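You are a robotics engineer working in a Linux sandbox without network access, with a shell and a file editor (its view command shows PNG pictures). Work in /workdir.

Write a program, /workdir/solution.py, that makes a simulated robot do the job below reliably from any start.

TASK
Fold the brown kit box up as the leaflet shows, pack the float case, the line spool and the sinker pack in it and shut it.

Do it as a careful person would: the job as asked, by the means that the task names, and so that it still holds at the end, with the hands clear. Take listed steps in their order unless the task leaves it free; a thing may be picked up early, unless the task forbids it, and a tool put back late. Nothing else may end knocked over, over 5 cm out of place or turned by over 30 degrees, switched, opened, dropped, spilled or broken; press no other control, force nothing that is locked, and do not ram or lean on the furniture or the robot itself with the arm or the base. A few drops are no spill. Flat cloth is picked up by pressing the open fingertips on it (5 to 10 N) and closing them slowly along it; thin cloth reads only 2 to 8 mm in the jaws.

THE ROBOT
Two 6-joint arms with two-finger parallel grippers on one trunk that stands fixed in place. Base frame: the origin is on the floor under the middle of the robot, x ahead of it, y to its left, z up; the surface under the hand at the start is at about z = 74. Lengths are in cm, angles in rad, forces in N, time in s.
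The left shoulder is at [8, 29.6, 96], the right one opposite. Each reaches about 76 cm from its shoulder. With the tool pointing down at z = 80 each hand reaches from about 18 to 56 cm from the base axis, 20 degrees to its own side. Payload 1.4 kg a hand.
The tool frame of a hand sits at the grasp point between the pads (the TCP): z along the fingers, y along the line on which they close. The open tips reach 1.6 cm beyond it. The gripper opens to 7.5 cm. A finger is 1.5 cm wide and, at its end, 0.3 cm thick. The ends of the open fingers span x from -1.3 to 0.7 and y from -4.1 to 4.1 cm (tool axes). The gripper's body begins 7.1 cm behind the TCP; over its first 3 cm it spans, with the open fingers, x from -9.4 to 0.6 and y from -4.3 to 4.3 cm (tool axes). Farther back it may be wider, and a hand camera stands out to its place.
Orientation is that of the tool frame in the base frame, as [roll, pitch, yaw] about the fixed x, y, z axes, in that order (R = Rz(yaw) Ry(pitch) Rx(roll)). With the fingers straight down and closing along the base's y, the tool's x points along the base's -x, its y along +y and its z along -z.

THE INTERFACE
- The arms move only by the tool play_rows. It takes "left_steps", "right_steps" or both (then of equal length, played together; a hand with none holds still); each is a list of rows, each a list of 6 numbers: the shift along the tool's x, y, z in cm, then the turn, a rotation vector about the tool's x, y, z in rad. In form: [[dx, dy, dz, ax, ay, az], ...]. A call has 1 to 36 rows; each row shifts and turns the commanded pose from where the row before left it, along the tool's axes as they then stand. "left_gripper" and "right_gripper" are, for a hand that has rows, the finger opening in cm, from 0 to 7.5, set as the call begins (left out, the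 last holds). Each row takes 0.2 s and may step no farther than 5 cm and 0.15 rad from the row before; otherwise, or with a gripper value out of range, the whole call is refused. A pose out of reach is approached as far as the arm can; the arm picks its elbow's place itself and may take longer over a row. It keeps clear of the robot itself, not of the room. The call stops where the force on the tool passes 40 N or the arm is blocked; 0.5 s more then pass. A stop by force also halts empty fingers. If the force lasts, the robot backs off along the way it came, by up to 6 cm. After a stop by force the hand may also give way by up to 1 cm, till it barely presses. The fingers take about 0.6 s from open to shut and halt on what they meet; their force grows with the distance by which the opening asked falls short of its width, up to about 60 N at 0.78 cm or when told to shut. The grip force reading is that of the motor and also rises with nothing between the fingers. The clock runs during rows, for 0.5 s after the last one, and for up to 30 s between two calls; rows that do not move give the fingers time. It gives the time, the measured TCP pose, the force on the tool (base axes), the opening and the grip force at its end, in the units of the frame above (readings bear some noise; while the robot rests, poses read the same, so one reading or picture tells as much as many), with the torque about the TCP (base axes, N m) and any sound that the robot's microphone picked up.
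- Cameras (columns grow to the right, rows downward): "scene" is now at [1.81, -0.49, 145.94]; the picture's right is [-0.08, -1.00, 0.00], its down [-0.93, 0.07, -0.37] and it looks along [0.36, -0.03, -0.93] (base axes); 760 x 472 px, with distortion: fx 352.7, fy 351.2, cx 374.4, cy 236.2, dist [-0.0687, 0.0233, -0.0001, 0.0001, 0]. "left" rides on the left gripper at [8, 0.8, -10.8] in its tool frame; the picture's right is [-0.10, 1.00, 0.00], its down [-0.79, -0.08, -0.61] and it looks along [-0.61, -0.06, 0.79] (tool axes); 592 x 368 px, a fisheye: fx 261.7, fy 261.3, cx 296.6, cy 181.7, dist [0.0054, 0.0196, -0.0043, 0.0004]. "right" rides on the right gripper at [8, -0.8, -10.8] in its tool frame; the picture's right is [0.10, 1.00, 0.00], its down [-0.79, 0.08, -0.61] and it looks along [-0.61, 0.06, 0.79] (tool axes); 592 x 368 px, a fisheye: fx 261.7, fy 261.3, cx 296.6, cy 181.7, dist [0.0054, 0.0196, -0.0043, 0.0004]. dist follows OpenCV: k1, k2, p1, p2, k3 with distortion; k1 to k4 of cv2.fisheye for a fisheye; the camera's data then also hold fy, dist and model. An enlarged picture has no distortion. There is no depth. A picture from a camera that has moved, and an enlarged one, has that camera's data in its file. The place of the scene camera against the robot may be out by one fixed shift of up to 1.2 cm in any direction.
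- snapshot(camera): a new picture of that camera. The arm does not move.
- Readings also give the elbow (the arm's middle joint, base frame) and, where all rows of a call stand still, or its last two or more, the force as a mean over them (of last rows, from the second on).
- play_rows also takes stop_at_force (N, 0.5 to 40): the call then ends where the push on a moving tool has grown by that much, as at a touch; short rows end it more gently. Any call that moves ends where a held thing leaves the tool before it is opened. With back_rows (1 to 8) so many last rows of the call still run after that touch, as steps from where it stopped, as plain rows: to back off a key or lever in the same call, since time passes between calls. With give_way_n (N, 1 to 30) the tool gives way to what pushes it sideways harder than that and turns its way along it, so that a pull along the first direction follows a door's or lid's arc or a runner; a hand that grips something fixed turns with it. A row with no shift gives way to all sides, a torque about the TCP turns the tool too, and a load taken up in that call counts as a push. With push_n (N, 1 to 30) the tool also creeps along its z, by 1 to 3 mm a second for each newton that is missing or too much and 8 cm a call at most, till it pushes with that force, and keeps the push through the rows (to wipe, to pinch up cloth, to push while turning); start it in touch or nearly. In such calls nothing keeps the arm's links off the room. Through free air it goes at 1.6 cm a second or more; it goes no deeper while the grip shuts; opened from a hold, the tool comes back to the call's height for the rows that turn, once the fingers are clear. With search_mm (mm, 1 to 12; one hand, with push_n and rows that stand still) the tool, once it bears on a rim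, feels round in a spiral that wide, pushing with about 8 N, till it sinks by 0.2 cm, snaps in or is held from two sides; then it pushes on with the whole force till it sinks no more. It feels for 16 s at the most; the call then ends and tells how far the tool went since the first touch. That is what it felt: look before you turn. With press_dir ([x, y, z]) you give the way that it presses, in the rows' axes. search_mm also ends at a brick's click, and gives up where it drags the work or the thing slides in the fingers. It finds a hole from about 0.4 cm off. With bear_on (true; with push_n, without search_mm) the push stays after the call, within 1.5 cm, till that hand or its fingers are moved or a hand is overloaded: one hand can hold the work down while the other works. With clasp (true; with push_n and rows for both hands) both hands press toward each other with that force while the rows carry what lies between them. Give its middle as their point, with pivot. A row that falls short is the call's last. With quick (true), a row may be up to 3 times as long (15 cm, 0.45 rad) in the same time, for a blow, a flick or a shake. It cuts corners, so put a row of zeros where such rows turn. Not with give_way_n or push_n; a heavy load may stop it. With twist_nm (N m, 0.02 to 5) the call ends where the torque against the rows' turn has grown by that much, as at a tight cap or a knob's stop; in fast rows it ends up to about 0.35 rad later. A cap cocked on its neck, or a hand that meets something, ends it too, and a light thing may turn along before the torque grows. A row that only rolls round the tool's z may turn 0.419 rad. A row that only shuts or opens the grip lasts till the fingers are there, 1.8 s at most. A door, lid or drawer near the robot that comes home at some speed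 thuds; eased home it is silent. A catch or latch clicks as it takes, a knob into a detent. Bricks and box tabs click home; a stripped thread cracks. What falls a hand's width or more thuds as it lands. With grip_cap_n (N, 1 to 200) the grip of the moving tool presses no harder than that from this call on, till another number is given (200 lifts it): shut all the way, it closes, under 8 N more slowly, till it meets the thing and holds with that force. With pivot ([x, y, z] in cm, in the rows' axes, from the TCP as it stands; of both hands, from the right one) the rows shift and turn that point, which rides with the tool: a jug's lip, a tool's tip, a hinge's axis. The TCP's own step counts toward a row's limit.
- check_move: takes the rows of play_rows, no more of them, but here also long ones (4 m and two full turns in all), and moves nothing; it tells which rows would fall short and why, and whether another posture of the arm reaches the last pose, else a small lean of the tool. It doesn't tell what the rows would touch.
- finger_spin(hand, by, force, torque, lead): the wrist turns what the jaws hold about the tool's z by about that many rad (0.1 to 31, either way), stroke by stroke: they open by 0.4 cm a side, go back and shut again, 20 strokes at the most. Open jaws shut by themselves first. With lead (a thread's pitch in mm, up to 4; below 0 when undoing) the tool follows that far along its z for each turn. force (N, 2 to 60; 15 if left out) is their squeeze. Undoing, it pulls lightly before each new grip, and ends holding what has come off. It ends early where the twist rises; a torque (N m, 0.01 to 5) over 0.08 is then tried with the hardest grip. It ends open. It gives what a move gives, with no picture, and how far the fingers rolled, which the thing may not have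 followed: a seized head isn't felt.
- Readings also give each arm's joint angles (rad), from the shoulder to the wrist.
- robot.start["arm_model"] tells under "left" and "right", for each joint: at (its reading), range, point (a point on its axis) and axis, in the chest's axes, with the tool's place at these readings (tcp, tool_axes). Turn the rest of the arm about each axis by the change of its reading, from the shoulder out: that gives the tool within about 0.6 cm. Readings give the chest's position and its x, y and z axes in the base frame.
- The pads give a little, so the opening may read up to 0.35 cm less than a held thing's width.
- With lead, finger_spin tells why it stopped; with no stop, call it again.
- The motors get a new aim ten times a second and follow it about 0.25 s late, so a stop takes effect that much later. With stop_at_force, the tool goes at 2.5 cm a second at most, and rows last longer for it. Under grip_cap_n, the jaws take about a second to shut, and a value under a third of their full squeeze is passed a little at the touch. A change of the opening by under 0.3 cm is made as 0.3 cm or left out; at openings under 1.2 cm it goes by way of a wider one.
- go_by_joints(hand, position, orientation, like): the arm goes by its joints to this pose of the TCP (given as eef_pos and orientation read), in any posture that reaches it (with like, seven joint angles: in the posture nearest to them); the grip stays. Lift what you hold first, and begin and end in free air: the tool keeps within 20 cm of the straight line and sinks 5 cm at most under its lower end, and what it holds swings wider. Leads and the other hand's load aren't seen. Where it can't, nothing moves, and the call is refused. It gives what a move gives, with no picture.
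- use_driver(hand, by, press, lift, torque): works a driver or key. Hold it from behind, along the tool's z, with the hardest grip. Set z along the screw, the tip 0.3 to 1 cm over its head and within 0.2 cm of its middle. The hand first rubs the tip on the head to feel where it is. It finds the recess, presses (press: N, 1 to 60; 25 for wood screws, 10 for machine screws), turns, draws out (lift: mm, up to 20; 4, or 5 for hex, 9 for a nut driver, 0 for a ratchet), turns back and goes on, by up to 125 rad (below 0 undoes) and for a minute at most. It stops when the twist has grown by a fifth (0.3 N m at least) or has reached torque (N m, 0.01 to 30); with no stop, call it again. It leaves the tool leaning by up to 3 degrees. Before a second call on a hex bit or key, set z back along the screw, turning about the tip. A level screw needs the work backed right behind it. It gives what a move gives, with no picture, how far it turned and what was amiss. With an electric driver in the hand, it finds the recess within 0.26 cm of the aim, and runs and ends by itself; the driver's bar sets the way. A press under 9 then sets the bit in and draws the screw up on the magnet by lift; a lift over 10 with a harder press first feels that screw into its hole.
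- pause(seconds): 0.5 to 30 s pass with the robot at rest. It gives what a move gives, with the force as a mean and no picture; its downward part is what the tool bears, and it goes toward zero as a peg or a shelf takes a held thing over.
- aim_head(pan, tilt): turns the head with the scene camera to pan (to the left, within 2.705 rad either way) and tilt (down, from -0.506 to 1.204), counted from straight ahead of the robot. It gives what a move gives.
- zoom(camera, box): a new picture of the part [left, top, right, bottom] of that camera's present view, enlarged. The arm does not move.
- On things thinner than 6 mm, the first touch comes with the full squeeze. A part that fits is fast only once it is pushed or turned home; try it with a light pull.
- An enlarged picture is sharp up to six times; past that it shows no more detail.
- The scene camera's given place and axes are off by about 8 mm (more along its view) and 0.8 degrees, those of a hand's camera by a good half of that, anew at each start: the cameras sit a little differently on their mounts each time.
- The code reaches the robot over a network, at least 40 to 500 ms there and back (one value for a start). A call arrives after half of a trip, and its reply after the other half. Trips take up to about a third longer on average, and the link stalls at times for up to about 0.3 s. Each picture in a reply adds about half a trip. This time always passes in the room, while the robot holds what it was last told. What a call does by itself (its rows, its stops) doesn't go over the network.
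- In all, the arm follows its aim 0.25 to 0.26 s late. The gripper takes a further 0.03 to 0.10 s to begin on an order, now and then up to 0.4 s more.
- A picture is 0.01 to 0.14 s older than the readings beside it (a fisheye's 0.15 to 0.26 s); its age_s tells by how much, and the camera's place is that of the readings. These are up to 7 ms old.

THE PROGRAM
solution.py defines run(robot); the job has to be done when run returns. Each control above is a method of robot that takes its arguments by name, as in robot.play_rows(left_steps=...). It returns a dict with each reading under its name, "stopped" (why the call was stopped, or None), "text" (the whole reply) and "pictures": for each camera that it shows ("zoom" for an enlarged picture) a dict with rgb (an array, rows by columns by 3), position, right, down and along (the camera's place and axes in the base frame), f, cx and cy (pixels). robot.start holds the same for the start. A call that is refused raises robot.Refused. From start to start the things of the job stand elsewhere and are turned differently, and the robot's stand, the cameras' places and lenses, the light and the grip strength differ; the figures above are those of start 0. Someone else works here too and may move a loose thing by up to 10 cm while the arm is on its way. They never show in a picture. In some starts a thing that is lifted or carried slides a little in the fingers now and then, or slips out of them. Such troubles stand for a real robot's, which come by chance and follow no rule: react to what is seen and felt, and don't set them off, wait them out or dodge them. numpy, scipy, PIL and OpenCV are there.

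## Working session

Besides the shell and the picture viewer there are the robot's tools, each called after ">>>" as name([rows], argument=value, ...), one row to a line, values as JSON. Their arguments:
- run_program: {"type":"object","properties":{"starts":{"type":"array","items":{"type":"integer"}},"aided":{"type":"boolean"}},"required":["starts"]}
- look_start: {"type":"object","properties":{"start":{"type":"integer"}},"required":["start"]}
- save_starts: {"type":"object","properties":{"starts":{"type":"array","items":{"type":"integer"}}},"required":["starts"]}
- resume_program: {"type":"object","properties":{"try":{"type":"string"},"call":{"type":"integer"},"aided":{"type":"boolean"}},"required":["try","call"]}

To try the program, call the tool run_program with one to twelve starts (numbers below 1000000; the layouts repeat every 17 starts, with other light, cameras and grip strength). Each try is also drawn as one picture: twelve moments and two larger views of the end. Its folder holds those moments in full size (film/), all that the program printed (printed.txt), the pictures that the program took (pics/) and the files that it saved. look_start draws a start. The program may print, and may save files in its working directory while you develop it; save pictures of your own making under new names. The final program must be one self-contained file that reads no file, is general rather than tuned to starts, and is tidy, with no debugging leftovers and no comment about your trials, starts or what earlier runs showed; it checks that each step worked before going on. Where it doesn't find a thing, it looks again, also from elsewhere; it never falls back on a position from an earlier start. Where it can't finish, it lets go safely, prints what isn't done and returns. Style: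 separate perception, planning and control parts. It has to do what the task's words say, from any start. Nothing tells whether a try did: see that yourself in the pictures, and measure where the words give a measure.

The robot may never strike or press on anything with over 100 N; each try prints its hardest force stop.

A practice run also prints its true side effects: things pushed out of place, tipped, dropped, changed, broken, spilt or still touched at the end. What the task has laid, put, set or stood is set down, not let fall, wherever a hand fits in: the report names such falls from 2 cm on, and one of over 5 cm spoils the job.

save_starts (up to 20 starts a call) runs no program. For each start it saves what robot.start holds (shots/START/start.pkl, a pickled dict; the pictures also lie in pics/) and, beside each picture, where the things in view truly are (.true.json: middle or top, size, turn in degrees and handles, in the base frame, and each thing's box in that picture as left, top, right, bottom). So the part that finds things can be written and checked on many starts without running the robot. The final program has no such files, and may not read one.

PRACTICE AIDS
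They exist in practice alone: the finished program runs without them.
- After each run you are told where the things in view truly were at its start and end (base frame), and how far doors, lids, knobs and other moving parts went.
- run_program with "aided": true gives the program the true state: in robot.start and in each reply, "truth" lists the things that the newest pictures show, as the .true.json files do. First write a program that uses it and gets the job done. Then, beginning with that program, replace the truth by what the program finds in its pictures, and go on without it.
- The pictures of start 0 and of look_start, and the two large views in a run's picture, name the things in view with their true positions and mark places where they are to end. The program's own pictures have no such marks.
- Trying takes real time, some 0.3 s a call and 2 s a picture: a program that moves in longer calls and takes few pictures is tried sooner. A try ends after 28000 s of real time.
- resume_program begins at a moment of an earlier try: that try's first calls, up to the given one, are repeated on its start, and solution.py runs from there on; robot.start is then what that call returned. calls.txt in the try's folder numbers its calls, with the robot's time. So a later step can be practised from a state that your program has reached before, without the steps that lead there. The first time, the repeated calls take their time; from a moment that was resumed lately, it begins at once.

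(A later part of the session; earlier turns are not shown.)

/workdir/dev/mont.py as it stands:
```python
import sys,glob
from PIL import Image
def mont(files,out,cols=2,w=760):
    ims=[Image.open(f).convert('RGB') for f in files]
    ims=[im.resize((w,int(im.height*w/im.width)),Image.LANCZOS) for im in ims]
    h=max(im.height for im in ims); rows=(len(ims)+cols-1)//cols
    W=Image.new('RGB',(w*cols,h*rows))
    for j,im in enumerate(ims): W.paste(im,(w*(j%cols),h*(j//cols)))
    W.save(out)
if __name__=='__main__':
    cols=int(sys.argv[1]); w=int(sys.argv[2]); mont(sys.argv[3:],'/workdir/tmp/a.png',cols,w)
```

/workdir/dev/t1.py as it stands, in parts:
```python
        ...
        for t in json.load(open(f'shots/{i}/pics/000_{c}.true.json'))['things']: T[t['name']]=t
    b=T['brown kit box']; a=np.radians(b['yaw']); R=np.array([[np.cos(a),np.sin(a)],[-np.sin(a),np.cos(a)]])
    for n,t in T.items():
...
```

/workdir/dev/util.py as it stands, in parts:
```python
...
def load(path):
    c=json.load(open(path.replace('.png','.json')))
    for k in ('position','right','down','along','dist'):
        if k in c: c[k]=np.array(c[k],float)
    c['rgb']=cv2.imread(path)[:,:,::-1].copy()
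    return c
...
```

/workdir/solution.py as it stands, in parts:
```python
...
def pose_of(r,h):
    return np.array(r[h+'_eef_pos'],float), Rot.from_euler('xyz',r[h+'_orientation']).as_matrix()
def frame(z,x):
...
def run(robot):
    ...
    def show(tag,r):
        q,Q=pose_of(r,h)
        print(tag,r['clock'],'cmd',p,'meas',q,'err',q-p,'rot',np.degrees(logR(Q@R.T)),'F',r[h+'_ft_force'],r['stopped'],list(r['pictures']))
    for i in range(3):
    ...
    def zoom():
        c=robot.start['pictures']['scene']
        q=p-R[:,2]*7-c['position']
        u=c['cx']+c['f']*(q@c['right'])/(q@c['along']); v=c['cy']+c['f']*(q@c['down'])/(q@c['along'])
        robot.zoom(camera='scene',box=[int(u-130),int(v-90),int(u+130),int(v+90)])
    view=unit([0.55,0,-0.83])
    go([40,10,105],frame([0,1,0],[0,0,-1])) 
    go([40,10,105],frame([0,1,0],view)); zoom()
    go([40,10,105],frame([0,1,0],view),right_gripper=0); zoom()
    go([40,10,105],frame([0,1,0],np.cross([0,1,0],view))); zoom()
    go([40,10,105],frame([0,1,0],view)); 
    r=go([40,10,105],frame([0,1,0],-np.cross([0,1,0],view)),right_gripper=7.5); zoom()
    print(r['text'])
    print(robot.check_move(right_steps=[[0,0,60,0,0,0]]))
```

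View /workdir/tmp/a.png

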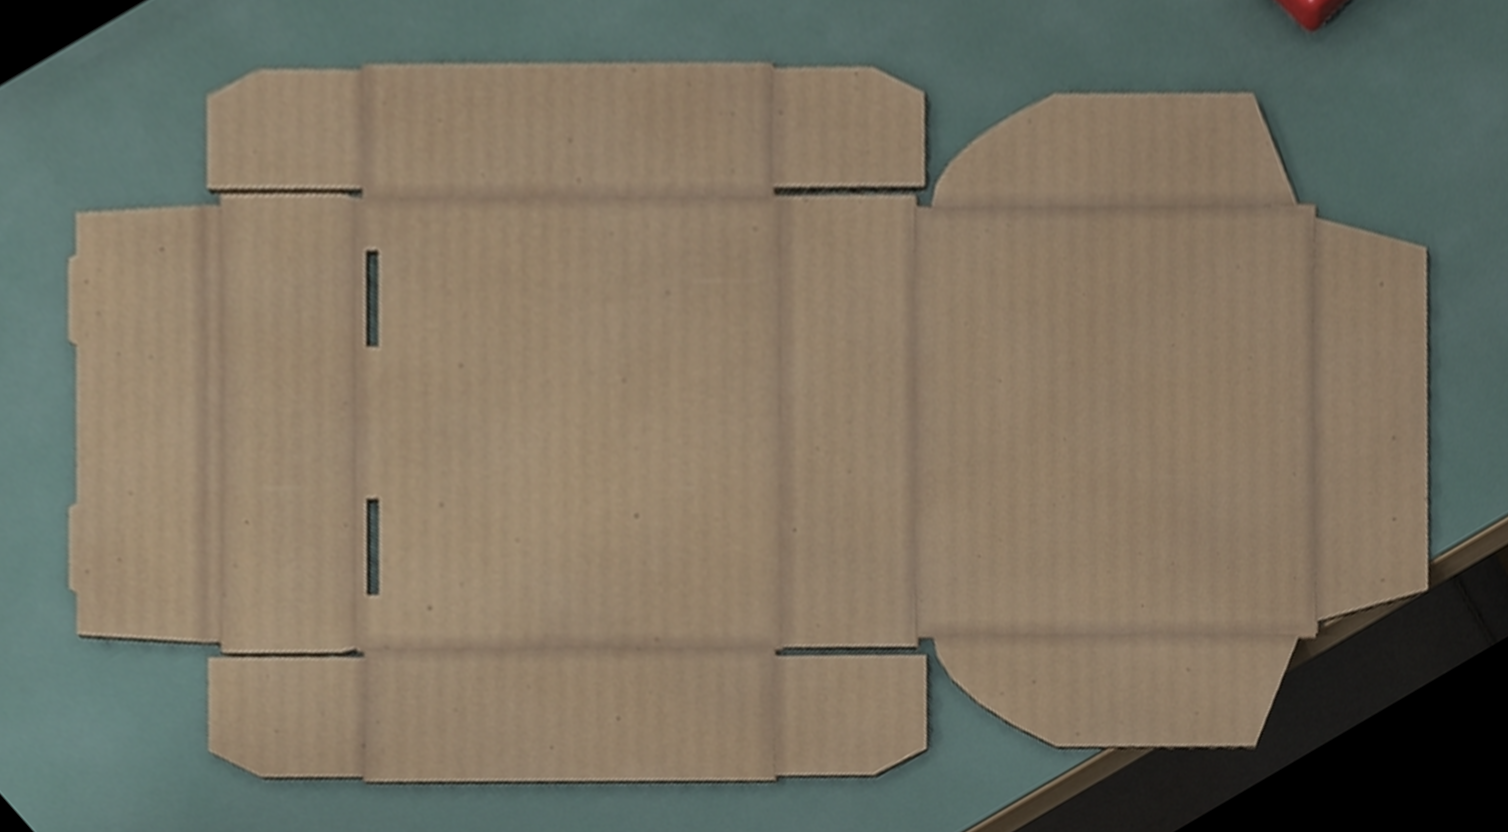

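```bash
cd /workdir; cat > dev/lib0.py <<'EOF'
import numpy as np, cv2, time, pickle
from scipy.spatial.transform import Rotation as Rot
np.set_printoptions(precision=2, suppress=True, linewidth=200)
HANDS=('left','right')
UP=np.array([0,0,1.])
def unit(v):
    v=np.asarray(v,float); return v/np.linalg.norm(v)
def rv(v): return Rot.from_rotvec(v).as_matrix()
def logR(R): return Rot.from_matrix(R).as_rotvec()
def frame(z,x):
    z=unit(z); x=np.asarray(x,float); x=unit(x-z*(x@z)); return np.column_stack([x,np.cross(z,x),z])
def line(a,b,step=3.0,turn=0.12,n=None):
    w=logR(a[1].T@b[1])
    n=n or max(1,int(np.ceil(max(np.linalg.norm(b[0]-a[0])/step,np.linalg.norm(w)/turn))))
    return [(a[0]+(b[0]-a[0])*i/n,a[1]@rv(w*i/n)) for i in range(1,n+1)]
def tip(p,R,off=(0,0,1.6)):
    return np.asarray(p,float)-R@np.array(off,float),R
class Rig:
    def __init__(s,robot):
        s.robot=robot; s.r=robot.start
        s.cmd={h:s.pose(h) for h in HANDS}
        s.verbose=True
    def pose(s,h):
        return np.array(s.r[h+'_eef_pos'],float), Rot.from_euler('xyz',s.r[h+'_orientation']).as_matrix()
    def play(s,paths,grip=None,tag='',**kw):
        n=max(len(p) for p in paths.values())
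        paths={h:(list(p)+[p[-1] if len(p) else s.cmd[h]]*(n-len(p))) for h,p in paths.items()}
        for i in range(0,n,36):
            a=dict(kw)
            for h,P in paths.items():
                rows=[]; p,R=s.cmd[h]
                for q,Q in P[i:i+36]:
                    rows.append([*map(float,R.T@(q-p)),*map(float,logR(R.T@Q))]); p,R=q,Q
                a[h+'_steps']=rows; s.cmd[h]=(p,R)
                if grip and h in grip: a[h+'_gripper']=float(grip[h])
            s.r=s.robot.play_rows(**a)
            for h in paths:
                if s.r['stopped'] or any(k.startswith(h+' hand out') for k in s.r) or 'push_n' in kw: s.cmd[h]=s.pose(h)
            if s.r['stopped']: break
        if s.verbose: s.show(tag,paths)
        return s.r
    def show(s,tag,hands=HANDS):
        o=f"{tag} t={s.r['clock']}"
        for h in hands:
            p,R=s.pose(h)
            o+=f" | {h[0]} tip{p+R[:,2]*1.6} e{p-s.cmd[h][0]} F{s.r[h+'_ft_force']} w{s.r[h+'_gripper_width']}"
        ex=[l for l in s.r['text'].split('\n') if not l.startswith(('left_','right_','chest','head','clock','left joints','right joints'))]
        print(o,ex or '',angles(s.r))
    def go(s,grip=None,tag='',step=3.0,turn=0.12,n=None,**kw):
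        T={h:kw.pop(h) for h in HANDS if h in kw}
        n=n or max(len(line(s.cmd[h],T[h],step,turn)) for h in T)
        return s.play({h:line(s.cmd[h],T[h],n=n) for h in T},grip,tag,**kw)
def things(r): return {t['name'].replace('brown kit box ',''):t for t in r.get('truth',[])}
def angles(r):
    T=things(r); o=' '.join(f"{''.join(w[0] for w in n.split()) if ' ' in n else n}={t['now']:.0f}" for n,t in T.items() if 'now' in t and abs(t['now'])>0.5)
    b=T.get('brown kit box')
    return o+(f" box{b['centre']} {b['yaw']} {b['tilt']}" if b else '')
class Box:
    def __init__(s,c,yaw):
        a=np.radians(yaw); s.o=np.array([c[0],c[1],74.0]); s.R=np.array([[np.cos(a),-np.sin(a),0],[np.sin(a),np.cos(a),0],[0,0,1]])
    def P(s,*p): return s.o+s.R@np.array(p,float)
    def D(s,*p): return s.R@np.array(p,float)
    def T(s,p,z,x,off=(0,0,1.6)): return tip(s.P(*p),frame(s.D(*z),s.D(*x)),off)
def truebox(r):
    b=things(r)['brown kit box']; return Box(b['centre'],b['yaw'])
def look(g,P,half=16):
    c=g.robot.start['pictures']['scene'] if not hasattr(g,'cam') else g.cam
    q=np.asarray(P)-c['position']; d=q@c['along']
    u=c['cx']+c['f']*(q@c['right'])/d; v=c['cy']+c['f']*(q@c['down'])/d; w=c['f']*half/d
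    r=g.robot.zoom(camera='scene',box=[int(max(0,u-w*1.6)),int(max(0,v-w)),int(min(760,u+w*1.6)),int(min(472,v+w))])
    print('   look',angles(r)); return r
EOF
cat > dev/e2.py <<'EOF'
def run(robot):
    g=Rig(robot); B=truebox(robot.start)
    zr=(-0.25,-0.45,-0.85); xr=(0.5,0.8,0)
    g.go(right=B.T((0,2,6),zr,xr),left=B.T((15.5,-2,15),(0,0.3,-1),(0,-1,0)),grip={'left':0,'right':0},tag='above')
    g.go(right=B.T((0,2,1.5),zr,xr),left=B.T((15.5,-2,1.5),(0,0.3,-1),(0,-1,0)),tag='low')
    look(g,B.P(0,0,0))
    for z in (1.0,0.5,0,-0.5,-1,-1.5):
        g.go(right=B.T((0,2,z),zr,xr),n=2,tag=f'R z{z}')
    for z in (1.0,0.5,0,-0.5):
        g.go(left=B.T((15.5,-2,z),(0,0.3,-1),(0,-1,0)),n=2,tag=f'L z{z}')
    robot.snapshot(camera='left')
    for u in (14.5,13.7,13.2):
        g.go(left=B.T((u,-2,-0.3),(0,0.3,-1),(0,-1,0)),n=2,tag=f'L u{u}')
    look(g,B.P(0,0,0))
    for u,z in ((13.1,0.5),(13,1),(12.7,1.5),(12.3,2),(11.8,2.5),(11,3),(10,3.3)):
        g.go(left=B.T((u,-2,z),(0,0.3,-1),(0,-1,0)),n=2,tag=f'L {u} {z}')
    look(g,B.P(0,0,0))
    for u in (9,8,7):
        g.go(left=B.T((u,-2,3.3),(0,0.3,-1),(0,-1,0)),n=2,tag=f'L {u}')
        g.go(left=B.T((13,-2,3.3),(0,0.3,-1),(0,-1,0)),n=3,tag=f'L back')
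    look(g,B.P(0,0,0))
    g.r=robot.pause(seconds=5); g.show('pause')
    look(g,B.P(0,0,0))
EOF
cat dev/lib0.py dev/e2.py > solution.py
```

```text
(no output)
```

>>> run_program(starts=[3], aided=true)

```text
start 3: the program ran to its end; ended at 37 s after 35 calls; force stops 0; side effects: kit box is still touched; picture: runs/004_start3/film.png
truly, at the start (base frame, cm): brown kit box middle [42.4, -0.3, 74.1], turned 169.0 degrees; float case middle [44.1, 27.2, 74.9], turned 6.0 degrees; brown kit box inside top [42.4, -0.4, 74.3], turned 169.0 degrees; line spool middle [57.7, 24.4, 74.8], turned -103.0 degrees; sinker pack middle [47.7, -41.4, 74.9], turned -96.0 degrees; brown kit box right back ear middle [29.3, -8.5, 74.1], turned to 0.0 degrees (shut 90.0, open 0.0); brown kit box back wall middle [40.3, -10.8, 74.1], turned to -0.0 degrees (shut 90.0, open 0.0); brown kit box right lid wing middle [28.2, -19.1, 74.1], turned to 0.0 degrees (shut 90.0, open 0.0); brown kit box right side middle [31.4, 2.0, 74.1], turned to 0.0 degrees (shut 90.0, open 0.0); brown kit box lid middle [38.2, -20.8, 74.1], turned to 0.0 degrees (shut 90.0, open 0.0); brown kit box left back ear middle [51.3, -13.0, 74.1], turned to 0.0 degrees (shut 90.0, open 0.0); brown kit box left lid wing middle [48.1, -23.1, 74.1], turned to 0.0 degrees (shut 90.0, open 0.0); brown kit box lid flap middle [36.3, -30.3, 74.1], turned to 0.0 degrees (shut 90.0, open 0.0); brown kit box left side middle [53.4, -2.5, 74.1], turned to 0.0 degrees (shut 90.0, open 0.0); brown kit box right front ear middle [33.6, 12.5, 74.1], turned to -0.0 degrees (shut 90.0, open 0.0); brown kit box front wall middle [44.5, 10.2, 74.1], turned to -0.0 degrees (shut 90.0, open 0.0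)
truly, at the end (base frame, cm): brown kit box middle [43.0, 0.2, 74.1], turned 168.0 degrees; float case middle [44.1, 27.2, 74.9], turned 6.0 degrees; brown kit box inside top [42.9, 0.0, 74.3], turned 168.0 degrees; line spool middle [57.7, 24.4, 74.8], turned -103.0 degrees; sinker pack middle [47.7, -41.4, 74.9], turned -96.0 degrees; brown kit box right side middle [32.0, 2.4, 74.2], turned to 0.0 degrees (shut 90.0, open 0.0); brown kit box back wall middle [40.8, -10.4, 74.1], turned to 0.0 degrees (shut 90.0, open 0.0); brown kit box right front ear middle [34.2, 12.9, 74.2], turned to 0.0 degrees (shut 90.0, open 0.0); brown kit box left side middle [54.0, -2.1, 74.2], turned to 0.0 degrees (shut 90.0, open 0.0); brown kit box left back ear middle [51.8, -12.5, 74.2], turned to 0.0 degrees (shut 90.0, open 0.0); brown kit box front wall middle [45.1, 10.7, 74.2], turned to 0.0 degrees (shut 90.0, open 0.0); brown kit box right back ear middle [29.9, -8.1, 74.2], turned to 0.0 degrees (shut 90.0, open 0.0); brown kit box wall top middle [45.7, 13.5, 74.2], turned to -0.0 degrees (shut 90.0, open 0.0); brown kit box left front ear middle [56.1, 8.4, 74.2], turned to 0.0 degrees (shut 90.0, open 0.0); brown kit box lid middle [38.8, -20.3, 74.1], turned to -0.0 degrees (shut 90.0, open 0.0); brown kit box inner wall middle [46.3, 16.3, 74.2], turned to -0.0 degrees (shut 90.0, open 0.0)
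truly, parts that move: brown kit box right back ear turns from 90 (shut) to 0 (open) degrees: 0 at the start, 0 to 0 on the way, 0 at the end; brown kit box back wall turns from 90 (shut) to 0 (open) degrees: -0 at the start, -0 to -0 on the way, 0 at the end; brown kit box right lid wing turns from 90 (shut) to 0 (open) degrees: 0 at the start, 0 to 0 on the way, 0 at the end; brown kit box right side turns from 90 (shut) to 0 (open) degrees: 0 at the start, 0 to 0 on the way, 0 at the end; brown kit box lid turns from 90 (shut) to 0 (open) degrees: 0 at the start, 0 to 0 on the way, -0 at the end; brown kit box left back ear turns from 90 (shut) to 0 (open) degrees: 0 at the start, 0 to 0 on the way, 0 at the end; brown kit box left lid wing turns from 90 (shut) to 0 (open) degrees: 0 at the start, 0 to 0 on the way, 0 at the end; brown kit box lid flap turns from 90 (shut) to 0 (open) degrees: 0 at the start, 0 to 0 on the way, 0 at the end
 0
L u13.2 t=18.0 | l tip[27.84  4.59 74.24] e[-1.88  0.39  0.54] F[-3.5, 0.6, 6.7] w0.0   box[42.9, 0.1, 74.1] 168.0 0
   look  box[42.9, 0.1, 74.1] 168.0 0
L 13.1 0.5 t=19.1 | l tip[28.97  4.47 74.56] e[-0.89  0.3   0.06] F[-0.5, -0.5, 0.4] w0.0   box[42.9, 0.1, 74.1] 168.0 0
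L 13 1 t=20.0 | l tip[29.36  4.13 74.67] e[-0.62 -0.01 -0.33] F[-0.4, -0.1, -0.5] w0.0   box[42.9, 0.1, 74.1] 168.0 0
L 12.7 1.5 t=21.0 | l tip[29.86  3.96 75.22] e[-0.42 -0.12 -0.28] F[-1.1, 0.3, -0.3] w0.0   box[42.9, 0.1, 74.1] 168.0 0
L 12.3 2 t=22.0 | l tip[30.23  3.86 75.69] e[-0.46 -0.13 -0.31] F[0.2, -0.4, -0.8] w0.0   box[42.9, 0.1, 74.1] 168.0 0
L 11.8 2.5 t=22.9 | l tip[30.75  3.8  76.22] e[-0.43 -0.11 -0.28] F[-0.5, -0.6, -0.3] w0.0   box[42.9, 0.1, 74.1] 168.0 0
L 11 3 t=23.9 | l tip[31.65  3.48 76.96] e[-0.32 -0.26 -0.04] F[-0.3, -0.2, 0.8] w0.0   box[42.9, 0.1, 74.1] 168.0 0
L 10 3.3 t=24.9 | l tip[32.43  3.35 77.36] e[0. 0. 0.] F[-0.3, -0.5, -0.7] w0.0 ['left hand out of reach, approached as far as the arm can: row 2 (row 2: the arm would meet the other arm; short by 0.3 cm and 0.0 rad)']  box[42.9, 0.1, 74.1] 168.0 0
   look  box[42.9, 0.1, 74.1] 168.0 0
L 9 t=25.7 | l tip[32.44  3.36 77.35] e[0. 0. 0.] F[-1.0, 0.6, 0.7] w0.0 ['left hand out of reach, approached as far as the arm can: row 1 (row 1: the arm would meet the other arm; short by 0.8 cm and 0.0 rad)']  box[42.9, 0.1, 74.1] 168.0 0
L back t=26.9 | l tip[30.13  4.44 77.  ] e[ 0.12  0.27 -0.29] F[1.0, 0.4, -0.2] w0.0   box[42.9, 0.1, 74.1] 168.0 0
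L 8 t=27.9 | l tip[32.7   3.87 77.29] e[0. 0. 0.] F[0.0, 0.6, 0.1] w0.0 ['left hand out of reach, approached as far as the arm can: row 2 (row 2: the arm would meet the other arm; short by 2.4 cm and 0.0 rad)']  box[42.9, 0.1, 74.1] 168.0 0
L back t=29.1 | l tip[30.13  4.27 76.97] e[ 0.12  0.1  -0.32] F[0.3, -1.2, -0.8] w0.0   box[42.9, 0.1, 74.1] 168.0 0
L 7 t=29.8 | l tip[32.54  3.68 77.29] e[0. 0. 0.] F[-1.3, 0.6, 0.7] w0.0 ['left hand out of reach, approached as far as the arm can: row 1 (row 1: the arm would meet the other arm; short by 0.5 cm and 0.0 rad)']  box[43.0, 0.1, 74.1] 168.0 0
L back t=31.0 | l tip[30.14  4.4  77.08] e[ 0.13  0.24 -0.21] F[-0.9, -0.4, -0.5] w0.0   box[43.0, 0.1, 74.1] 168.0 0
   look  box[43.0, 0.1, 74.1] 168.0 0
pause t=36.7 | l tip[30.03  4.35 77.08] e[ 0.02  0.19 -0.21] F[0.5, -1.0, -1.0] w0.0 | r tip[42.8  -1.59 74.75] e[0.74 0.64 2.22] F[-2.9, -1.8, 9.8] w0.0   box[43.0, 0.2, 74.1] 168.0 0
   look  box[43.0, 0.2, 74.1] 168.0 0
```

```bash
cd /workdir; cut -c1-200 runs/004_start3/printed.txt | head -18; ls runs/004_start3/pics | grep png | tr '\n' ' '; python3 dev/mont.py 2 760 $(ls runs/004_start3/pics/*zoom.png | head -3) $(ls runs/004_start3/pics/*left.png | tail -1)
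```

```text
above t=3.6 | l tip[27.51  4.68 89.01] e[-0.06  0.06  0.01] F[-1.2, 0.9, -0.2] w0.0 | r tip[42.04 -2.16 80.33] e[0.01 0.11 0.33] F[0.0, -0.2, 1.6] w0.0   box[42.4, -0.3, 74.1] 169.0 0
low t=5.2 | l tip[27.66  4.49 75.73] e[ 0.09 -0.12  0.23] F[-0.2, -0.2, 0.0] w0.0 | r tip[42.13 -2.19 75.79] e[0.1  0.08 0.29] F[-0.4, 0.5, 1.1] w0.0   box[42.4, -0.3, 74.1] 169.0 0
   look  box[42.4, -0.3, 74.1] 169.0 0
R z1.0 t=6.2 | r tip[42.12 -2.22 75.21] e[0.09 0.05 0.21] F[1.0, 1.0, 0.3] w0.0   box[42.4, -0.3, 74.1] 169.0 0
R z0.5 t=7.2 | r tip[42.07 -2.12 74.89] e[0.04 0.15 0.39] F[-0.3, -0.2, 3.6] w0.0   box[42.4, -0.3, 74.1] 169.0 0
R z0 t=8.2 | r tip[42.14 -2.15 74.81] e[0.11 0.12 0.81] F[-2.4, -1.7, 6.6] w0.0   box[42.4, -0.3, 74.1] 169.0 0
R z-0.5 t=9.1 | r tip[42.33 -2.05 74.82] e[0.29 0.21 1.31] F[-1.0, -1.3, 4.4] w0.0   box[42.5, -0.2, 74.1] 169.0 0
R z-1 t=10.1 | r tip[42.49 -1.83 74.79] e[0.44 0.42 1.77] F[-2.1, -1.2, 5.6] w0.0   box[42.7, -0.1, 74.1] 168.0 0
R z-1.5 t=11.1 | r tip[42.68 -1.76 74.76] e[0.62 0.48 2.23] F[-3.5, -2.5, 9.0] w0.0   box[42.8, 0.0, 74.1] 168.0 0
L z1.0 t=12.1 | l tip[27.63  4.53 75.2 ] e[ 0.06 -0.09  0.2 ] F[0.8, 0.0, 1.0] w0.0   box[42.8, 0.0, 74.1] 168.0 0
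L z0.5 t=13.0 | l tip[27.71  4.46 74.75] e[ 0.13 -0.15  0.25] F[0.2, -0.3, 0.1] w0.0   box[42.8, 0.1, 74.1] 168.0 0
L z0 t=14.0 | l tip[27.66  4.53 74.27] e[ 0.09 -0.08  0.27] F[-0.2, 1.1, 2.3] w0.0   box[42.8, 0.1, 74.1] 168.0 0
L z-0.5 t=15.0 | l tip[27.63  4.48 74.26] e[ 0.06 -0.13  0.76] F[1.3, 1.1, 2.4] w0.0   box[42.8, 0.1, 74.1] 168.0 0
L u14.5 t=16.1 | l tip[27.75  4.57 74.26] e[-0.77  0.14  0.56] F[-2.6, 1.0, 2.7] w0.0   box[42.9, 0.1, 74.1] 168.0 0
L u13.7 t=17.0 | l tip[27.79  4.58 74.25] e[-1.47  0.29  0.55] F[-3.6, 1.1, 6.2] w0.0   box[42.9, 0.1, 74.1] 168.0 0
L u13.2 t=18.0 | l tip[27.84  4.59 74.24] e[-1.88  0.39  0.54] F[-3.5, 0.6, 6.7] w0.0   box[42.9, 0.1, 74.1] 168.0 0
   look  box[42.9, 0.1, 74.1] 168.0 0
L 13.1 0.5 t=19.1 | l tip[28.97  4.47 74.56] e[-0.89  0.3   0.06] F[-0.5, -0.5, 0.4] w0.0   box[42.9, 0.1, 74.1] 168.0 0
000_left.png 000_right.png 000_scene.png 004_zoom.png 016_left.png 021_zoom.png 030_zoom.png 038_zoom.png 041_zoom.png 
```

View /workdir/tmp/a.png

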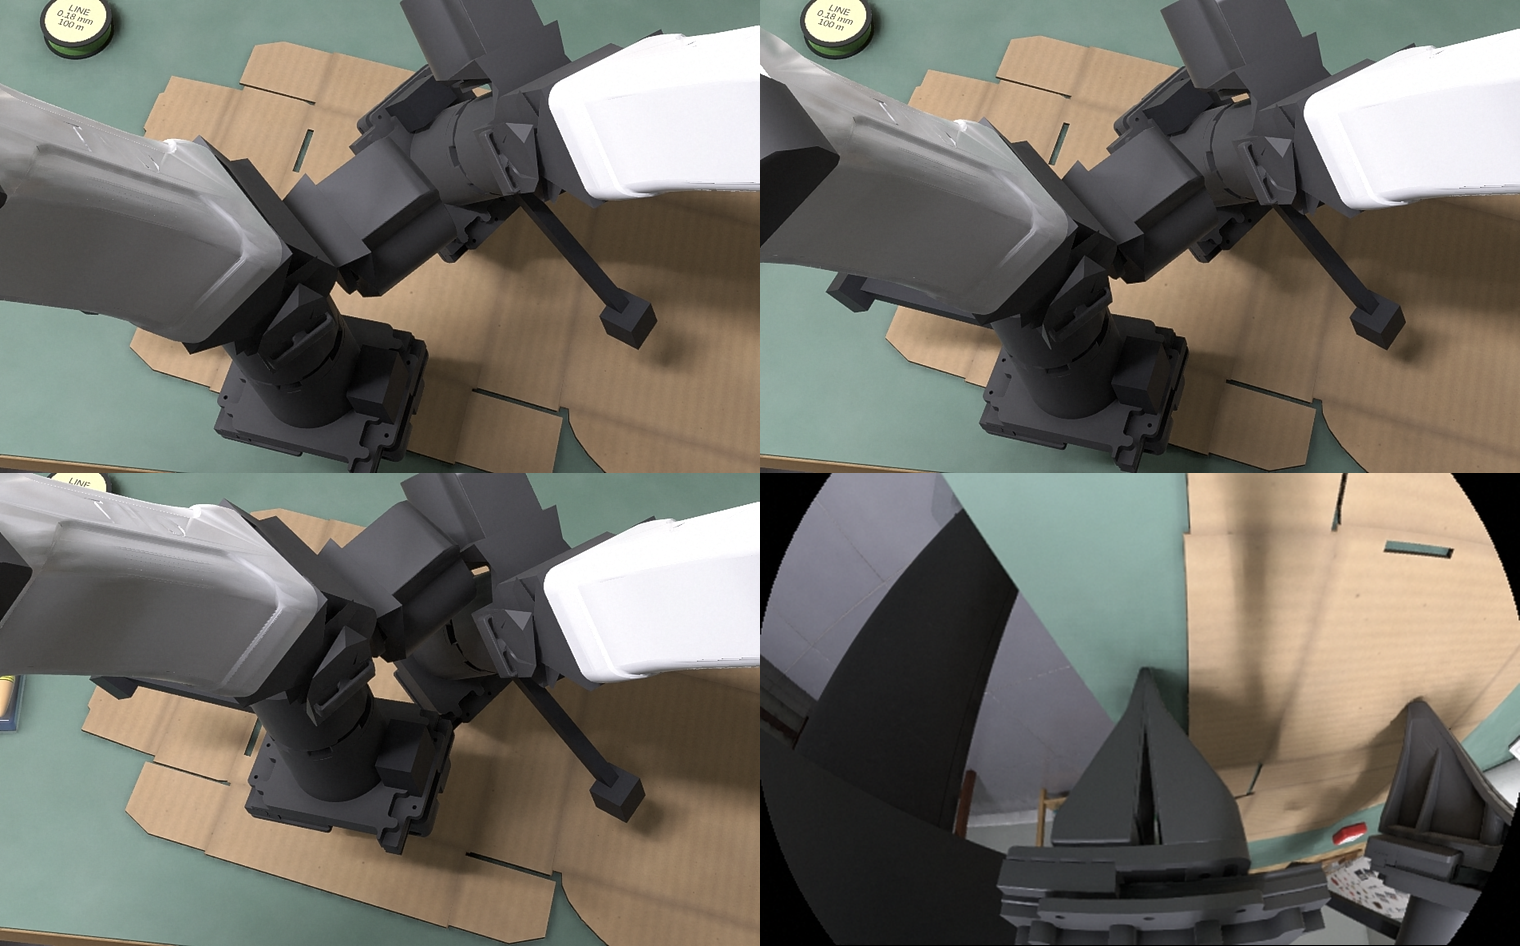

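```bash
cd /workdir; cat > dev/vis0.py <<'EOF'
from scipy.optimize import least_squares
from scipy.ndimage import map_coordinates
def project(c,P):
    q=np.asarray(P,float)-c['position']
    x,y,z=q@c['right'],q@c['down'],q@c['along']
    m=c.get('model')
    if m=='fisheye':
        r=np.hypot(x,y)+1e-12; t=np.arctan2(r,z); k=c['dist']; t2=t*t
        s=t*(1+t2*(k[0]+t2*(k[1]+t2*(k[2]+t2*k[3]))))/r
        x,y=x*s,y*s
    else:
        z=np.maximum(z,1e-3); x,y=x/z,y/z
        if m=='radial':
            k=c['dist']; r2=x*x+y*y; s=1+r2*(k[0]+r2*(k[1]+r2*k[4]))
            x,y=x*s+2*k[2]*x*y+k[3]*(r2+2*x*x),y*s+k[2]*(r2+2*y*y)+2*k[3]*x*y
    return np.stack([c['cx']+c['f']*x,c['cy']+c.get('fy',c['f'])*y],-1)
HALF=[(0,-18.93),(3.05,-18.93),(3.15,-19.22),(6.4,-19.22),(6.5,-18.93),(8.1,-18.93),(8.4,-13.93),(8.4,-13.25),(8.8,-13.25),None,
 (8.97,-13.8),(12.65,-13.8),(13.6,-11.8),(13.6,-7.9),(13.77,-7.9),(13.77,7.9),(13.6,7.9),(13.6,11.8),(12.65,13.8),(8.97,13.8),None,
 (8.3,13.95),(9.3,14.15),(10.2,14.75),(11.4,16.4),(12.55,18.75),(12.55,26.35),(8.3,28.0),None,(7.75,28.6),(6.6,33.0),(0,33.0),None,
 (2.95,-7.78),(2.95,-7.35),(6.6,-7.35),(6.6,-7.78),(2.95,-7.78)]
def outline(ds=0.5):
    P=[];N=[]
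    for a,b in zip(HALF,HALF[1:]):
        if a is None or b is None: continue
        a=np.array(a);b=np.array(b);L=np.linalg.norm(b-a)
        if L<0.9: continue
        d=(b-a)/L
        for t in np.linspace(0.3,L-0.3,max(1,int(L/ds))):
            for s in (1,-1):
                p=a+d*t; P.append([s*p[0],p[1],0.3]); N.append([s*d[1],-d[0],0])
    return np.array(P),np.array(N)
def sample(img,uv): return map_coordinates(img,[uv[...,1],uv[...,0]],order=1,mode='nearest')
def fit_flat(c,o,R,sig_p=1.0,sig_r=0.1,ranges=(40,20,10,5,3,3)):
    """pose (o,R) of the flat blank in the picture's nominal frame"""
    rgb=c['rgb'].astype(np.float32); H,W=rgb.shape[:2]
    f=cv2.GaussianBlur(rgb[...,0]-rgb[...,1],(0,0),0.8); tot=cv2.GaussianBlur(rgb.sum(2),(0,0),0.8)+20
    P,N=outline(); x=np.zeros(6); piv=c['position']+c['along']*np.clip((74-c['position'][2])/c['along'][2],5,100)
    def place(x,P): return (P@R.T+o-piv)@rv(x[3:]).T+piv+x[:3]
    for rg in ranges:
        uv=project(c,place(x,P)); n=project(c,place(x,P+0.05*N))-uv
        t=project(c,place(x,P+0.05*np.cross(N,[0,0,1])))-uv; t/=np.linalg.norm(t,axis=1)[:,None]
        m=np.stack([t[:,1],-t[:,0]],1); m*=np.sign((m*n).sum(1))[:,None]
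        s=np.arange(-rg-2,rg+2.01,0.5); L=uv[:,None]+s[None,:,None]*m[:,None]
        F=sample(f,L); C=F/sample(tot,L)
        d=F[:,2:-6]-F[:,6:-2]; ok=(C[:,:-8]>0.025)&(C[:,8:]<-0.02)
        sc=np.where(ok,d*np.exp(-0.5*(s[4:-4]/rg)**2),0); k=np.clip(sc.argmax(1),1,sc.shape[1]-2); i=np.arange(len(k))
        a,b,e=d[i,k-1],d[i,k],d[i,k+1]; off=s[4:-4][k]+0.25*np.clip((a-e)/(a-2*b+e-1e-6),-1,1)
        good=(sc.max(1)>6)&(uv[:,0]>4)&(uv[:,0]<W-5)&(uv[:,1]>4)&(uv[:,1]<H-5)
        tg=(uv+off[:,None]*m)[good]; mg=m[good]; Pg=P[good]; w=max(0.5,rg/6)
        def res(x): return np.r_[((project(c,place(x,Pg))-tg)*mg).sum(1)/w,x[:3]/sig_p,x[3:]/sig_r]
        sol=least_squares(res,x,loss='soft_l1' if rg>8 else 'cauchy'); x=sol.x
    r=sol.fun[:-6]*w
    return place(x,np.zeros(3)),rv(x[3:])@R,dict(n=int((abs(r)<1).sum()),of=len(r),rms=float(np.sqrt(np.mean(r[abs(r)<1]**2))),sd=np.sqrt(np.diag(np.linalg.inv(sol.jac.T@sol.jac))))
EOF
cat > dev/t2.py <<'EOF'
exec(open('dev/lib0.py').read()); exec(open('dev/vis0.py').read())
import json,sys
sys.path.insert(0,'dev'); from util import load
for i in [0,2,3,5,7,10,11,12,15]:
    s=pickle.load(open(f'shots/{i}/start.pkl','rb'))
    b=[t for t in json.load(open(f'shots/{i}/pics/000_scene.true.json'))['things'] if t['name']=='brown kit box'][0]
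    B=Box(b['centre'],b['yaw'])
    for cam in ('right','scene'):
        c=s['pictures'][cam]
        o,R,q=fit_flat(c,B.o,B.R)
        E=B.R@R.T
        p=np.array(s['right_eef_pos'])
        print(i,cam,'rot err',np.degrees(logR(E)),'tcp err' ,E@(p-o)+B.o-p,'campos err',E@(c['position']-o)+B.o-c['position'],q['n'],q['of'],round(q['rms'],2))
    if i==3:
        c=s['pictures']['right']; o,R,q=fit_flat(c,B.o,B.R)
        im=cv2.resize(c['rgb'][:,:,::-1],None,fx=2,fy=2,interpolation=cv2.INTER_CUBIC)
        for u in project(c,outline()[0]@R.T+o): cv2.circle(im,(int(u[0]*2+1),int(u[1]*2+1)),1,(0,0,255),-1)
        cv2.imwrite('tmp/a.png',im)
EOF
python3 dev/t2.py
```

```text
0 right rot err [ 3.25 -4.19  1.37] tcp err [-1.01  1.46  0.36] campos err [-1.76  0.66 -0.3 ] 241 241 0.22
0 scene rot err [-0.03  0.14  0.29] tcp err [-0.53  0.08  0.88] campos err [-0.41 -0.02  0.94] 188 188 0.16
2 right rot err [-1.79 -0.19  1.53] tcp err [ 0.76 -0.52 -0.39] campos err [ 0.75 -0.4  -0.39] 244 246 0.21
2 scene rot err [-0.05  0.21 -0.3 ] tcp err [ 1.26 -0.61  0.22] campos err [ 1.46 -0.44  0.31] 239 239 0.18
3 right rot err [-0.28  0.24  4.3 ] tcp err [ 0.41 -0.   -0.04] campos err [ 0.53 -0.55  0.  ] 252 255 0.24
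3 scene rot err [0.38 0.57 0.65] tcp err [ 0.79  0.16 -0.67] campos err [ 1.2  -0.5  -0.33] 240 240 0.19
5 right rot err [-1.   -1.52 -2.37] tcp err [ 0.45  0.12 -0.15] campos err [ 0.14  0.64 -0.35] 232 232 0.25
5 scene rot err [-0.1  -0.    0.18] tcp err [ 0.56 -1.06  0.13] campos err [ 0.52 -1.05  0.11] 204 204 0.22
7 right rot err [-0.28 -1.   -4.69] tcp err [0.33 0.05 0.27] campos err [0.11 0.76 0.13] 247 249 0.32
7 scene rot err [ 0.67  0.66 -0.8 ] tcp err [ 0.49 -0.01 -1.52] campos err [ 1.19 -0.25 -1.12] 236 237 0.19
10 right rot err [-1.47  3.56 -6.02] tcp err [ 0.59 -0.61 -0.42] campos err [1.24 0.49 0.07] 103 105 0.24
10 scene rot err [0.59 0.15 0.01] tcp err [-0.13  0.25 -0.42] campos err [ 0.01 -0.28 -0.17] 188 194 0.3
11 right rot err [-0.78 -0.84  0.74] tcp err [-0.43  0.16  0.09] campos err [-0.57  0.2  -0.02] 224 224 0.22
11 scene rot err [ 0.06  0.6  -0.17] tcp err [ 0.79  0.44 -0.55] campos err [ 1.35  0.47 -0.22] 269 269 0.22
12 right rot err [-0.25  0.66  0.93] tcp err [ 0.87  0.14 -1.17] campos err [ 1.01  0.06 -1.08] 265 265 0.25
12 scene rot err [-0.24  0.45 -0.18] tcp err [ 0.09 -0.16 -0.88] campos err [ 0.49  0.11 -0.73] 233 233 0.18
15 right rot err [-0.96  1.8  -1.95] tcp err [ 1.08  0.12 -0.86] campos err [ 1.41  0.57 -0.6 ] 214 223 0.32
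15 scene rot err [ 0.21 -0.45 -0.61] tcp err [0.25 0.11 0.46] campos err [-0.05  0.22  0.28] 223 223 0.2
```

View /workdir/tmp/a.png

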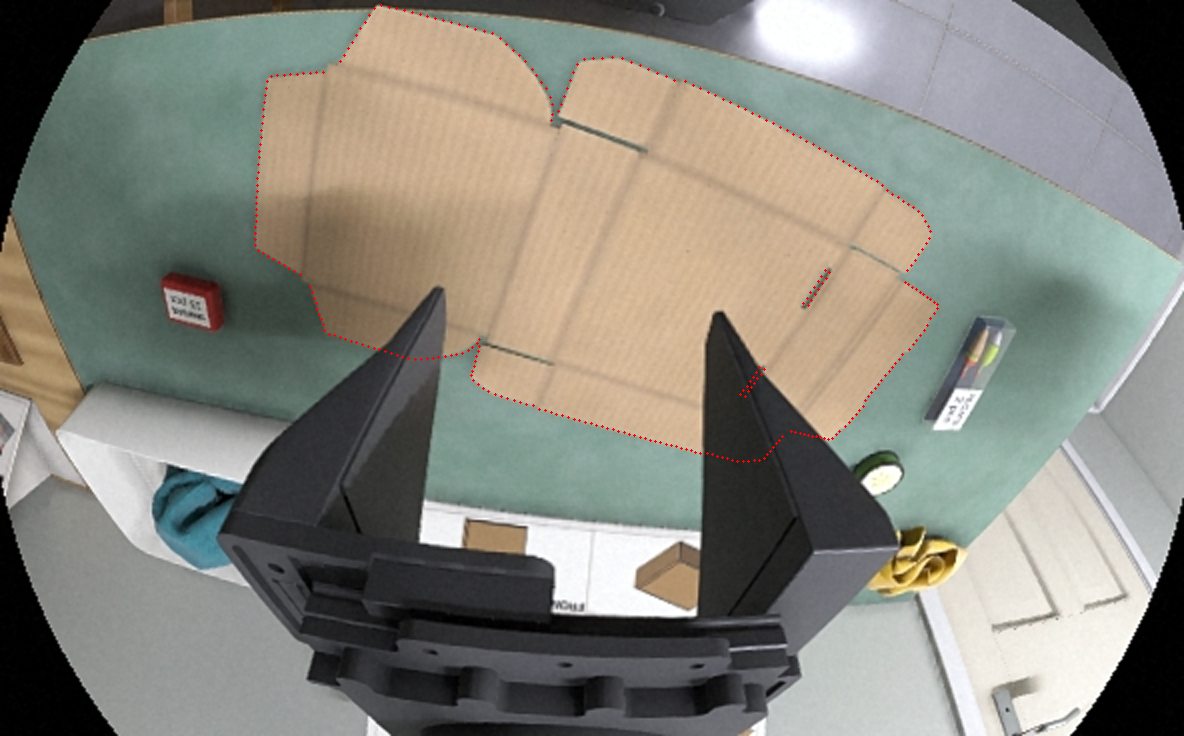

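```bash
cd /workdir; cat > dev/e3.py <<'EOF'
def localbox(g,h,B):
    c=g.robot.snapshot(camera=h)['pictures'][h]
    o,R,q=fit_flat(c,B.o,B.R); print('fit',o-B.o,np.degrees(logR(R@B.R.T)),q['n'],q['rms'])
    N=Box((0,0),0); N.o,N.R=o,R; return N
def run(robot):
    g=Rig(robot); B=truebox(robot.start)
    g.go(right=(np.array([30,-35,100.]),g.cmd['right'][1]),left=B.T((11.2,-1,6),(0,0.3,-1),(0,-1,0)),grip={'left':7.0},tag='above')
    B=localbox(g,'left',B)
    def S(uA,z,tilt,w):
        R=rv(B.D(0,-1,0)*np.radians(tilt))@frame(B.D(0,0.3,-1),B.D(0,-1,0))
        return tip(B.P(uA,-1,z)+R[:,1]*np.sign(R[:,1]@B.D(1,0,0))*w/2,R)
    g.go(left=S(7.4,1.5,-2.5,7),tag='low')
    B=localbox(g,'left',B)
    g.go(left=S(7.4,-1.5,-2.5,7),n=4,tag='press')
    robot.snapshot(camera='left')
    g.go(left=S(7.4,-1.5,-2.5,7),n=2,grip={'left':6.4},tag='close')
    g.go(left=S(7.4,-1.5,-2.5,7),n=2,grip={'left':5.9},tag='close')
    robot.snapshot(camera='left')
    g.go(left=S(7.8,-1.5,3,5.9),n=3,tag='t')
    g.go(left=S(7.8,-1.5,10,5.9),n=3,grip={'left':5.6},tag='t')
    g.go(left=S(7.8,-1.5,20,5.6),n=3,tag='t')
    robot.snapshot(camera='left')
    g.go(left=S(7.8,-1.5,30,5.5),n=3,grip={'left':5.3},tag='t')
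    g.go(left=S(7.8,-1.5,40,5.3),n=3,tag='t')
    robot.snapshot(camera='left')
    g.go(left=S(7.8,-1.5,40,7),n=3,grip={'left':7.0},tag='open')
    robot.snapshot(camera='left')
    g.r=robot.pause(seconds=5); g.show('pause')
EOF
cat dev/lib0.py dev/vis0.py dev/e3.py > solution.py
cat > dev/last.sh <<'EOF'
#!/bin/bash
ls -d /workdir/runs/* | tail -${1:-1} | head -1
EOF
chmod +x dev/last.sh
```

```text
(no output)
```

>>> run_program(starts=[3], aided=true)

```text
start 3: the program ran to its end; ended at 22 s after 19 calls; force stops 0; side effects: kit box is still touched; picture: runs/005_start3/film.png
truly, at the start (base frame, cm): brown kit box middle [42.4, -0.3, 74.1], turned 169.0 degrees; float case middle [44.1, 27.2, 74.9], turned 6.0 degrees; brown kit box inside top [42.4, -0.4, 74.3], turned 169.0 degrees; line spool middle [57.7, 24.4, 74.8], turned -103.0 degrees; sinker pack middle [47.7, -41.4, 74.9], turned -96.0 degrees; brown kit box right back ear middle [29.3, -8.5, 74.1], turned to 0.0 degrees (shut 90.0, open 0.0); brown kit box back wall middle [40.3, -10.8, 74.1], turned to -0.0 degrees (shut 90.0, open 0.0); brown kit box right lid wing middle [28.2, -19.1, 74.1], turned to 0.0 degrees (shut 90.0, open 0.0); brown kit box right side middle [31.4, 2.0, 74.1], turned to 0.0 degrees (shut 90.0, open 0.0); brown kit box lid middle [38.2, -20.8, 74.1], turned to 0.0 degrees (shut 90.0, open 0.0); brown kit box left back ear middle [51.3, -13.0, 74.1], turned to 0.0 degrees (shut 90.0, open 0.0); brown kit box left lid wing middle [48.1, -23.1, 74.1], turned to 0.0 degrees (shut 90.0, open 0.0); brown kit box lid flap middle [36.3, -30.3, 74.1], turned to 0.0 degrees (shut 90.0, open 0.0); brown kit box left side middle [53.4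, -2.5, 74.1], turned to 0.0 degrees (shut 90.0, open 0.0); brown kit box right front ear middle [33.6, 12.5, 74.1], turned to -0.0 degrees (shut 90.0, open 0.0); brown kit box front wall middle [44.5, 10.2, 74.1], turned to -0.0 degrees (shut 90.0, open 0.0)
truly, at the end (base frame, cm): brown kit box middle [43.1, -0.7, 74.1], turned 168.0 degrees; float case middle [44.1, 27.2, 74.9], turned 6.0 degrees; brown kit box inside top [43.1, -0.8, 74.3], turned 168.0 degrees; sinker pack middle [47.7, -41.4, 74.9], turned -96.0 degrees; brown kit box right side middle [32.1, 1.6, 74.2], turned to 0.4 degrees (shut 90.0, open 0.0); brown kit box right front ear middle [34.3, 12.1, 74.2], turned to 0.0 degrees (shut 90.0, open 0.0); brown kit box right back ear middle [30.0, -8.8, 74.2], turned to 0.0 degrees (shut 90.0, open 0.0); brown kit box front wall middle [45.3, 9.8, 74.2], turned to 0.1 degrees (shut 90.0, open 0.0); brown kit box wall top middle [45.9, 12.7, 74.2], turned to 0.0 degrees (shut 90.0, open 0.0); brown kit box back wall middle [40.9, -11.2, 74.2], turned to 0.0 degrees (shut 90.0, open 0.0); brown kit box inner wall middle [46.4, 15.4, 74.2], turned to 0.0 degrees (shut 90.0, open 0.0); brown kit box left side middle [54.1, -3.0, 74.2], turned to 0.0 degrees (shut 90.0, open 0.0); brown kit box right lid wing middle [28.8, -19.4, 74.2], turned to 0.0 degrees (shut 90.0, open 0.0); brown kit box left front ear middle [56.2, 7.6, 74.2], turned to -0.0 degrees (shut 90.0, open 0.0); brown kit box left back ear middle [51.9, -13.4, 74.2], turned to 0.0 degrees (shut 90.0, open 0.0); brown kit box lid middle [38.8, -21.2, 74.2], turned to -0.0 degrees (shut 90.0, open 0.0)
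truly, parts that move: brown kit box right back ear turns from 90 (shut) to 0 (open) degrees: 0 at the start, 0 to 0 on the way, 0 at the end; brown kit box back wall turns from 90 (shut) to 0 (open) degrees: -0 at the start, -0 to -0 on the way, 0 at the end; brown kit box right lid wing turns from 90 (shut) to 0 (open) degrees: 0 at the start, 0 to 0 on the way, 0 at the end; brown kit box right side turns from 90 (shut) to 0 (open) degrees: 0 at the start, 0 to 5.4 on the way, 0.4 at the end; brown kit box lid turns from 90 (shut) to 0 (open) degrees: 0 at the start, 0 to 0 on the way, -0 at the end; brown kit box left back ear turns from 90 (shut) to 0 (open) degrees: 0 at the start, 0 to 0 on the way, 0 at the end; brown kit box left lid wing turns from 90 (shut) to 0 (open) degrees: 0 at the start, 0 to 0 on the way, 0 at the end; brown kit box lid flap turns from 90 (shut) to 0 (open) degrees: 0 at the start, 0 to 0 on the way, 0 at the end
above t=4.0 | l tip[31.53  2.97 80.03] e[-0.07  0.15  0.03] F[-1.3, 0.5, -0.1] w6.99 | r tip[ 30.   -35.08  98.3 ] e[-0.01 -0.06 -0.1 ] F[-1.4, 0.2, -0.1] w7.5   box[42.4, -0.3, 74.1] 169.0 0
fit [0.05 0.11 0.48] [-0.96  0.62  0.78] 188 0.23169581119248864
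low t=5.1 | l tip[31.89  2.57 76.08] e[-0.03 -0.18  0.18] F[-1.1, 1.3, 0.6] w6.99   box[42.4, -0.3, 74.1] 169.0 0
fit [ 0.01  0.25 -0.04] [ 0.02 -0.05  0.55] 183 0.27245909819663855
press t=6.6 | l tip[31.93  2.65 74.41] e[ 0.06 -0.2   1.56] F[-0.9, 1.5, 11.1] w6.99   box[42.4, -0.3, 74.1] 169.0 0
close t=7.8 | l tip[31.75  2.7  74.39] e[-0.11 -0.14  1.54] F[-1.5, 0.8, 11.0] w6.42   box[42.3, -0.2, 74.1] 169.0 0
close t=9.0 | l tip[31.81  2.65 74.39] e[-0.06 -0.19  1.54] F[-0.9, 2.0, 11.3] w5.97   box[42.4, -0.3, 74.1] 169.0 0
t t=10.3 | l tip[31.83  2.72 74.62] e[-0.2  -0.1   1.46] F[-3.0, 2.4, 8.6] w5.97  rs=5 box[42.4, -0.3, 74.1] 169.0 0
t t=11.4 | l tip[31.86  2.66 75.05] e[-0.2  -0.15  1.54] F[-2.3, 1.7, 7.3] w5.52   box[42.6, -0.3, 74.1] 168.0 0
t t=12.6 | l tip[32.05  2.68 75.62] e[-0.29 -0.1   1.66] F[-1.9, 0.4, 6.5] w5.52   box[42.6, -0.3, 74.1] 168.0 0
t t=14.1 | l tip[32.18  2.66 76.1 ] e[-0.4  -0.09  1.72] F[-2.5, 2.3, 5.6] w5.19   box[42.5, -0.3, 74.1] 169.0 0
t t=15.2 | l tip[32.48  2.66 76.54] e[-0.47 -0.03  1.84] F[-0.7, 1.0, 5.4] w5.22   box[42.5, -0.3, 74.1] 169.0 0
open t=16.5 | l tip[32.4   2.31 77.11] e[ 0.06 -0.46  1.87] F[2.4, -0.6, 6.2] w6.96   box[43.1, -0.7, 74.1] 168.0 0
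pause t=22.3 | l tip[32.38  2.33 77.08] e[ 0.05 -0.44  1.84] F[1.8, -1.4, 6.5] w6.93 | r tip[ 30.08 -35.06  98.34] e[ 0.06 -0.04 -0.06] F[-1.1, 1.5, -0.3] w7.5   box[43.1, -0.7, 74.1] 168.0 0
```

```bash
cd /workdir; D=$(dev/last.sh); head -5 $D/printed.txt | cut -c1-200; python3 dev/mont.py 3 500 $(ls $D/pics/*left.png | tail -6)
```

```text
above t=4.0 | l tip[31.53  2.97 80.03] e[-0.07  0.15  0.03] F[-1.3, 0.5, -0.1] w6.99 | r tip[ 30.   -35.08  98.3 ] e[-0.01 -0.06 -0.1 ] F[-1.4, 0.2, -0.1] w7.5   box[42.4, -0.3, 74.1] 169.0 0
fit [0.05 0.11 0.48] [-0.96  0.62  0.78] 188 0.23169581119248864
low t=5.1 | l tip[31.89  2.57 76.08] e[-0.03 -0.18  0.18] F[-1.1, 1.3, 0.6] w6.99   box[42.4, -0.3, 74.1] 169.0 0
fit [ 0.01  0.25 -0.04] [ 0.02 -0.05  0.55] 183 0.27245909819663855
press t=6.6 | l tip[31.93  2.65 74.41] e[ 0.06 -0.2   1.56] F[-0.9, 1.5, 11.1] w6.99   box[42.4, -0.3, 74.1] 169.0 0
```

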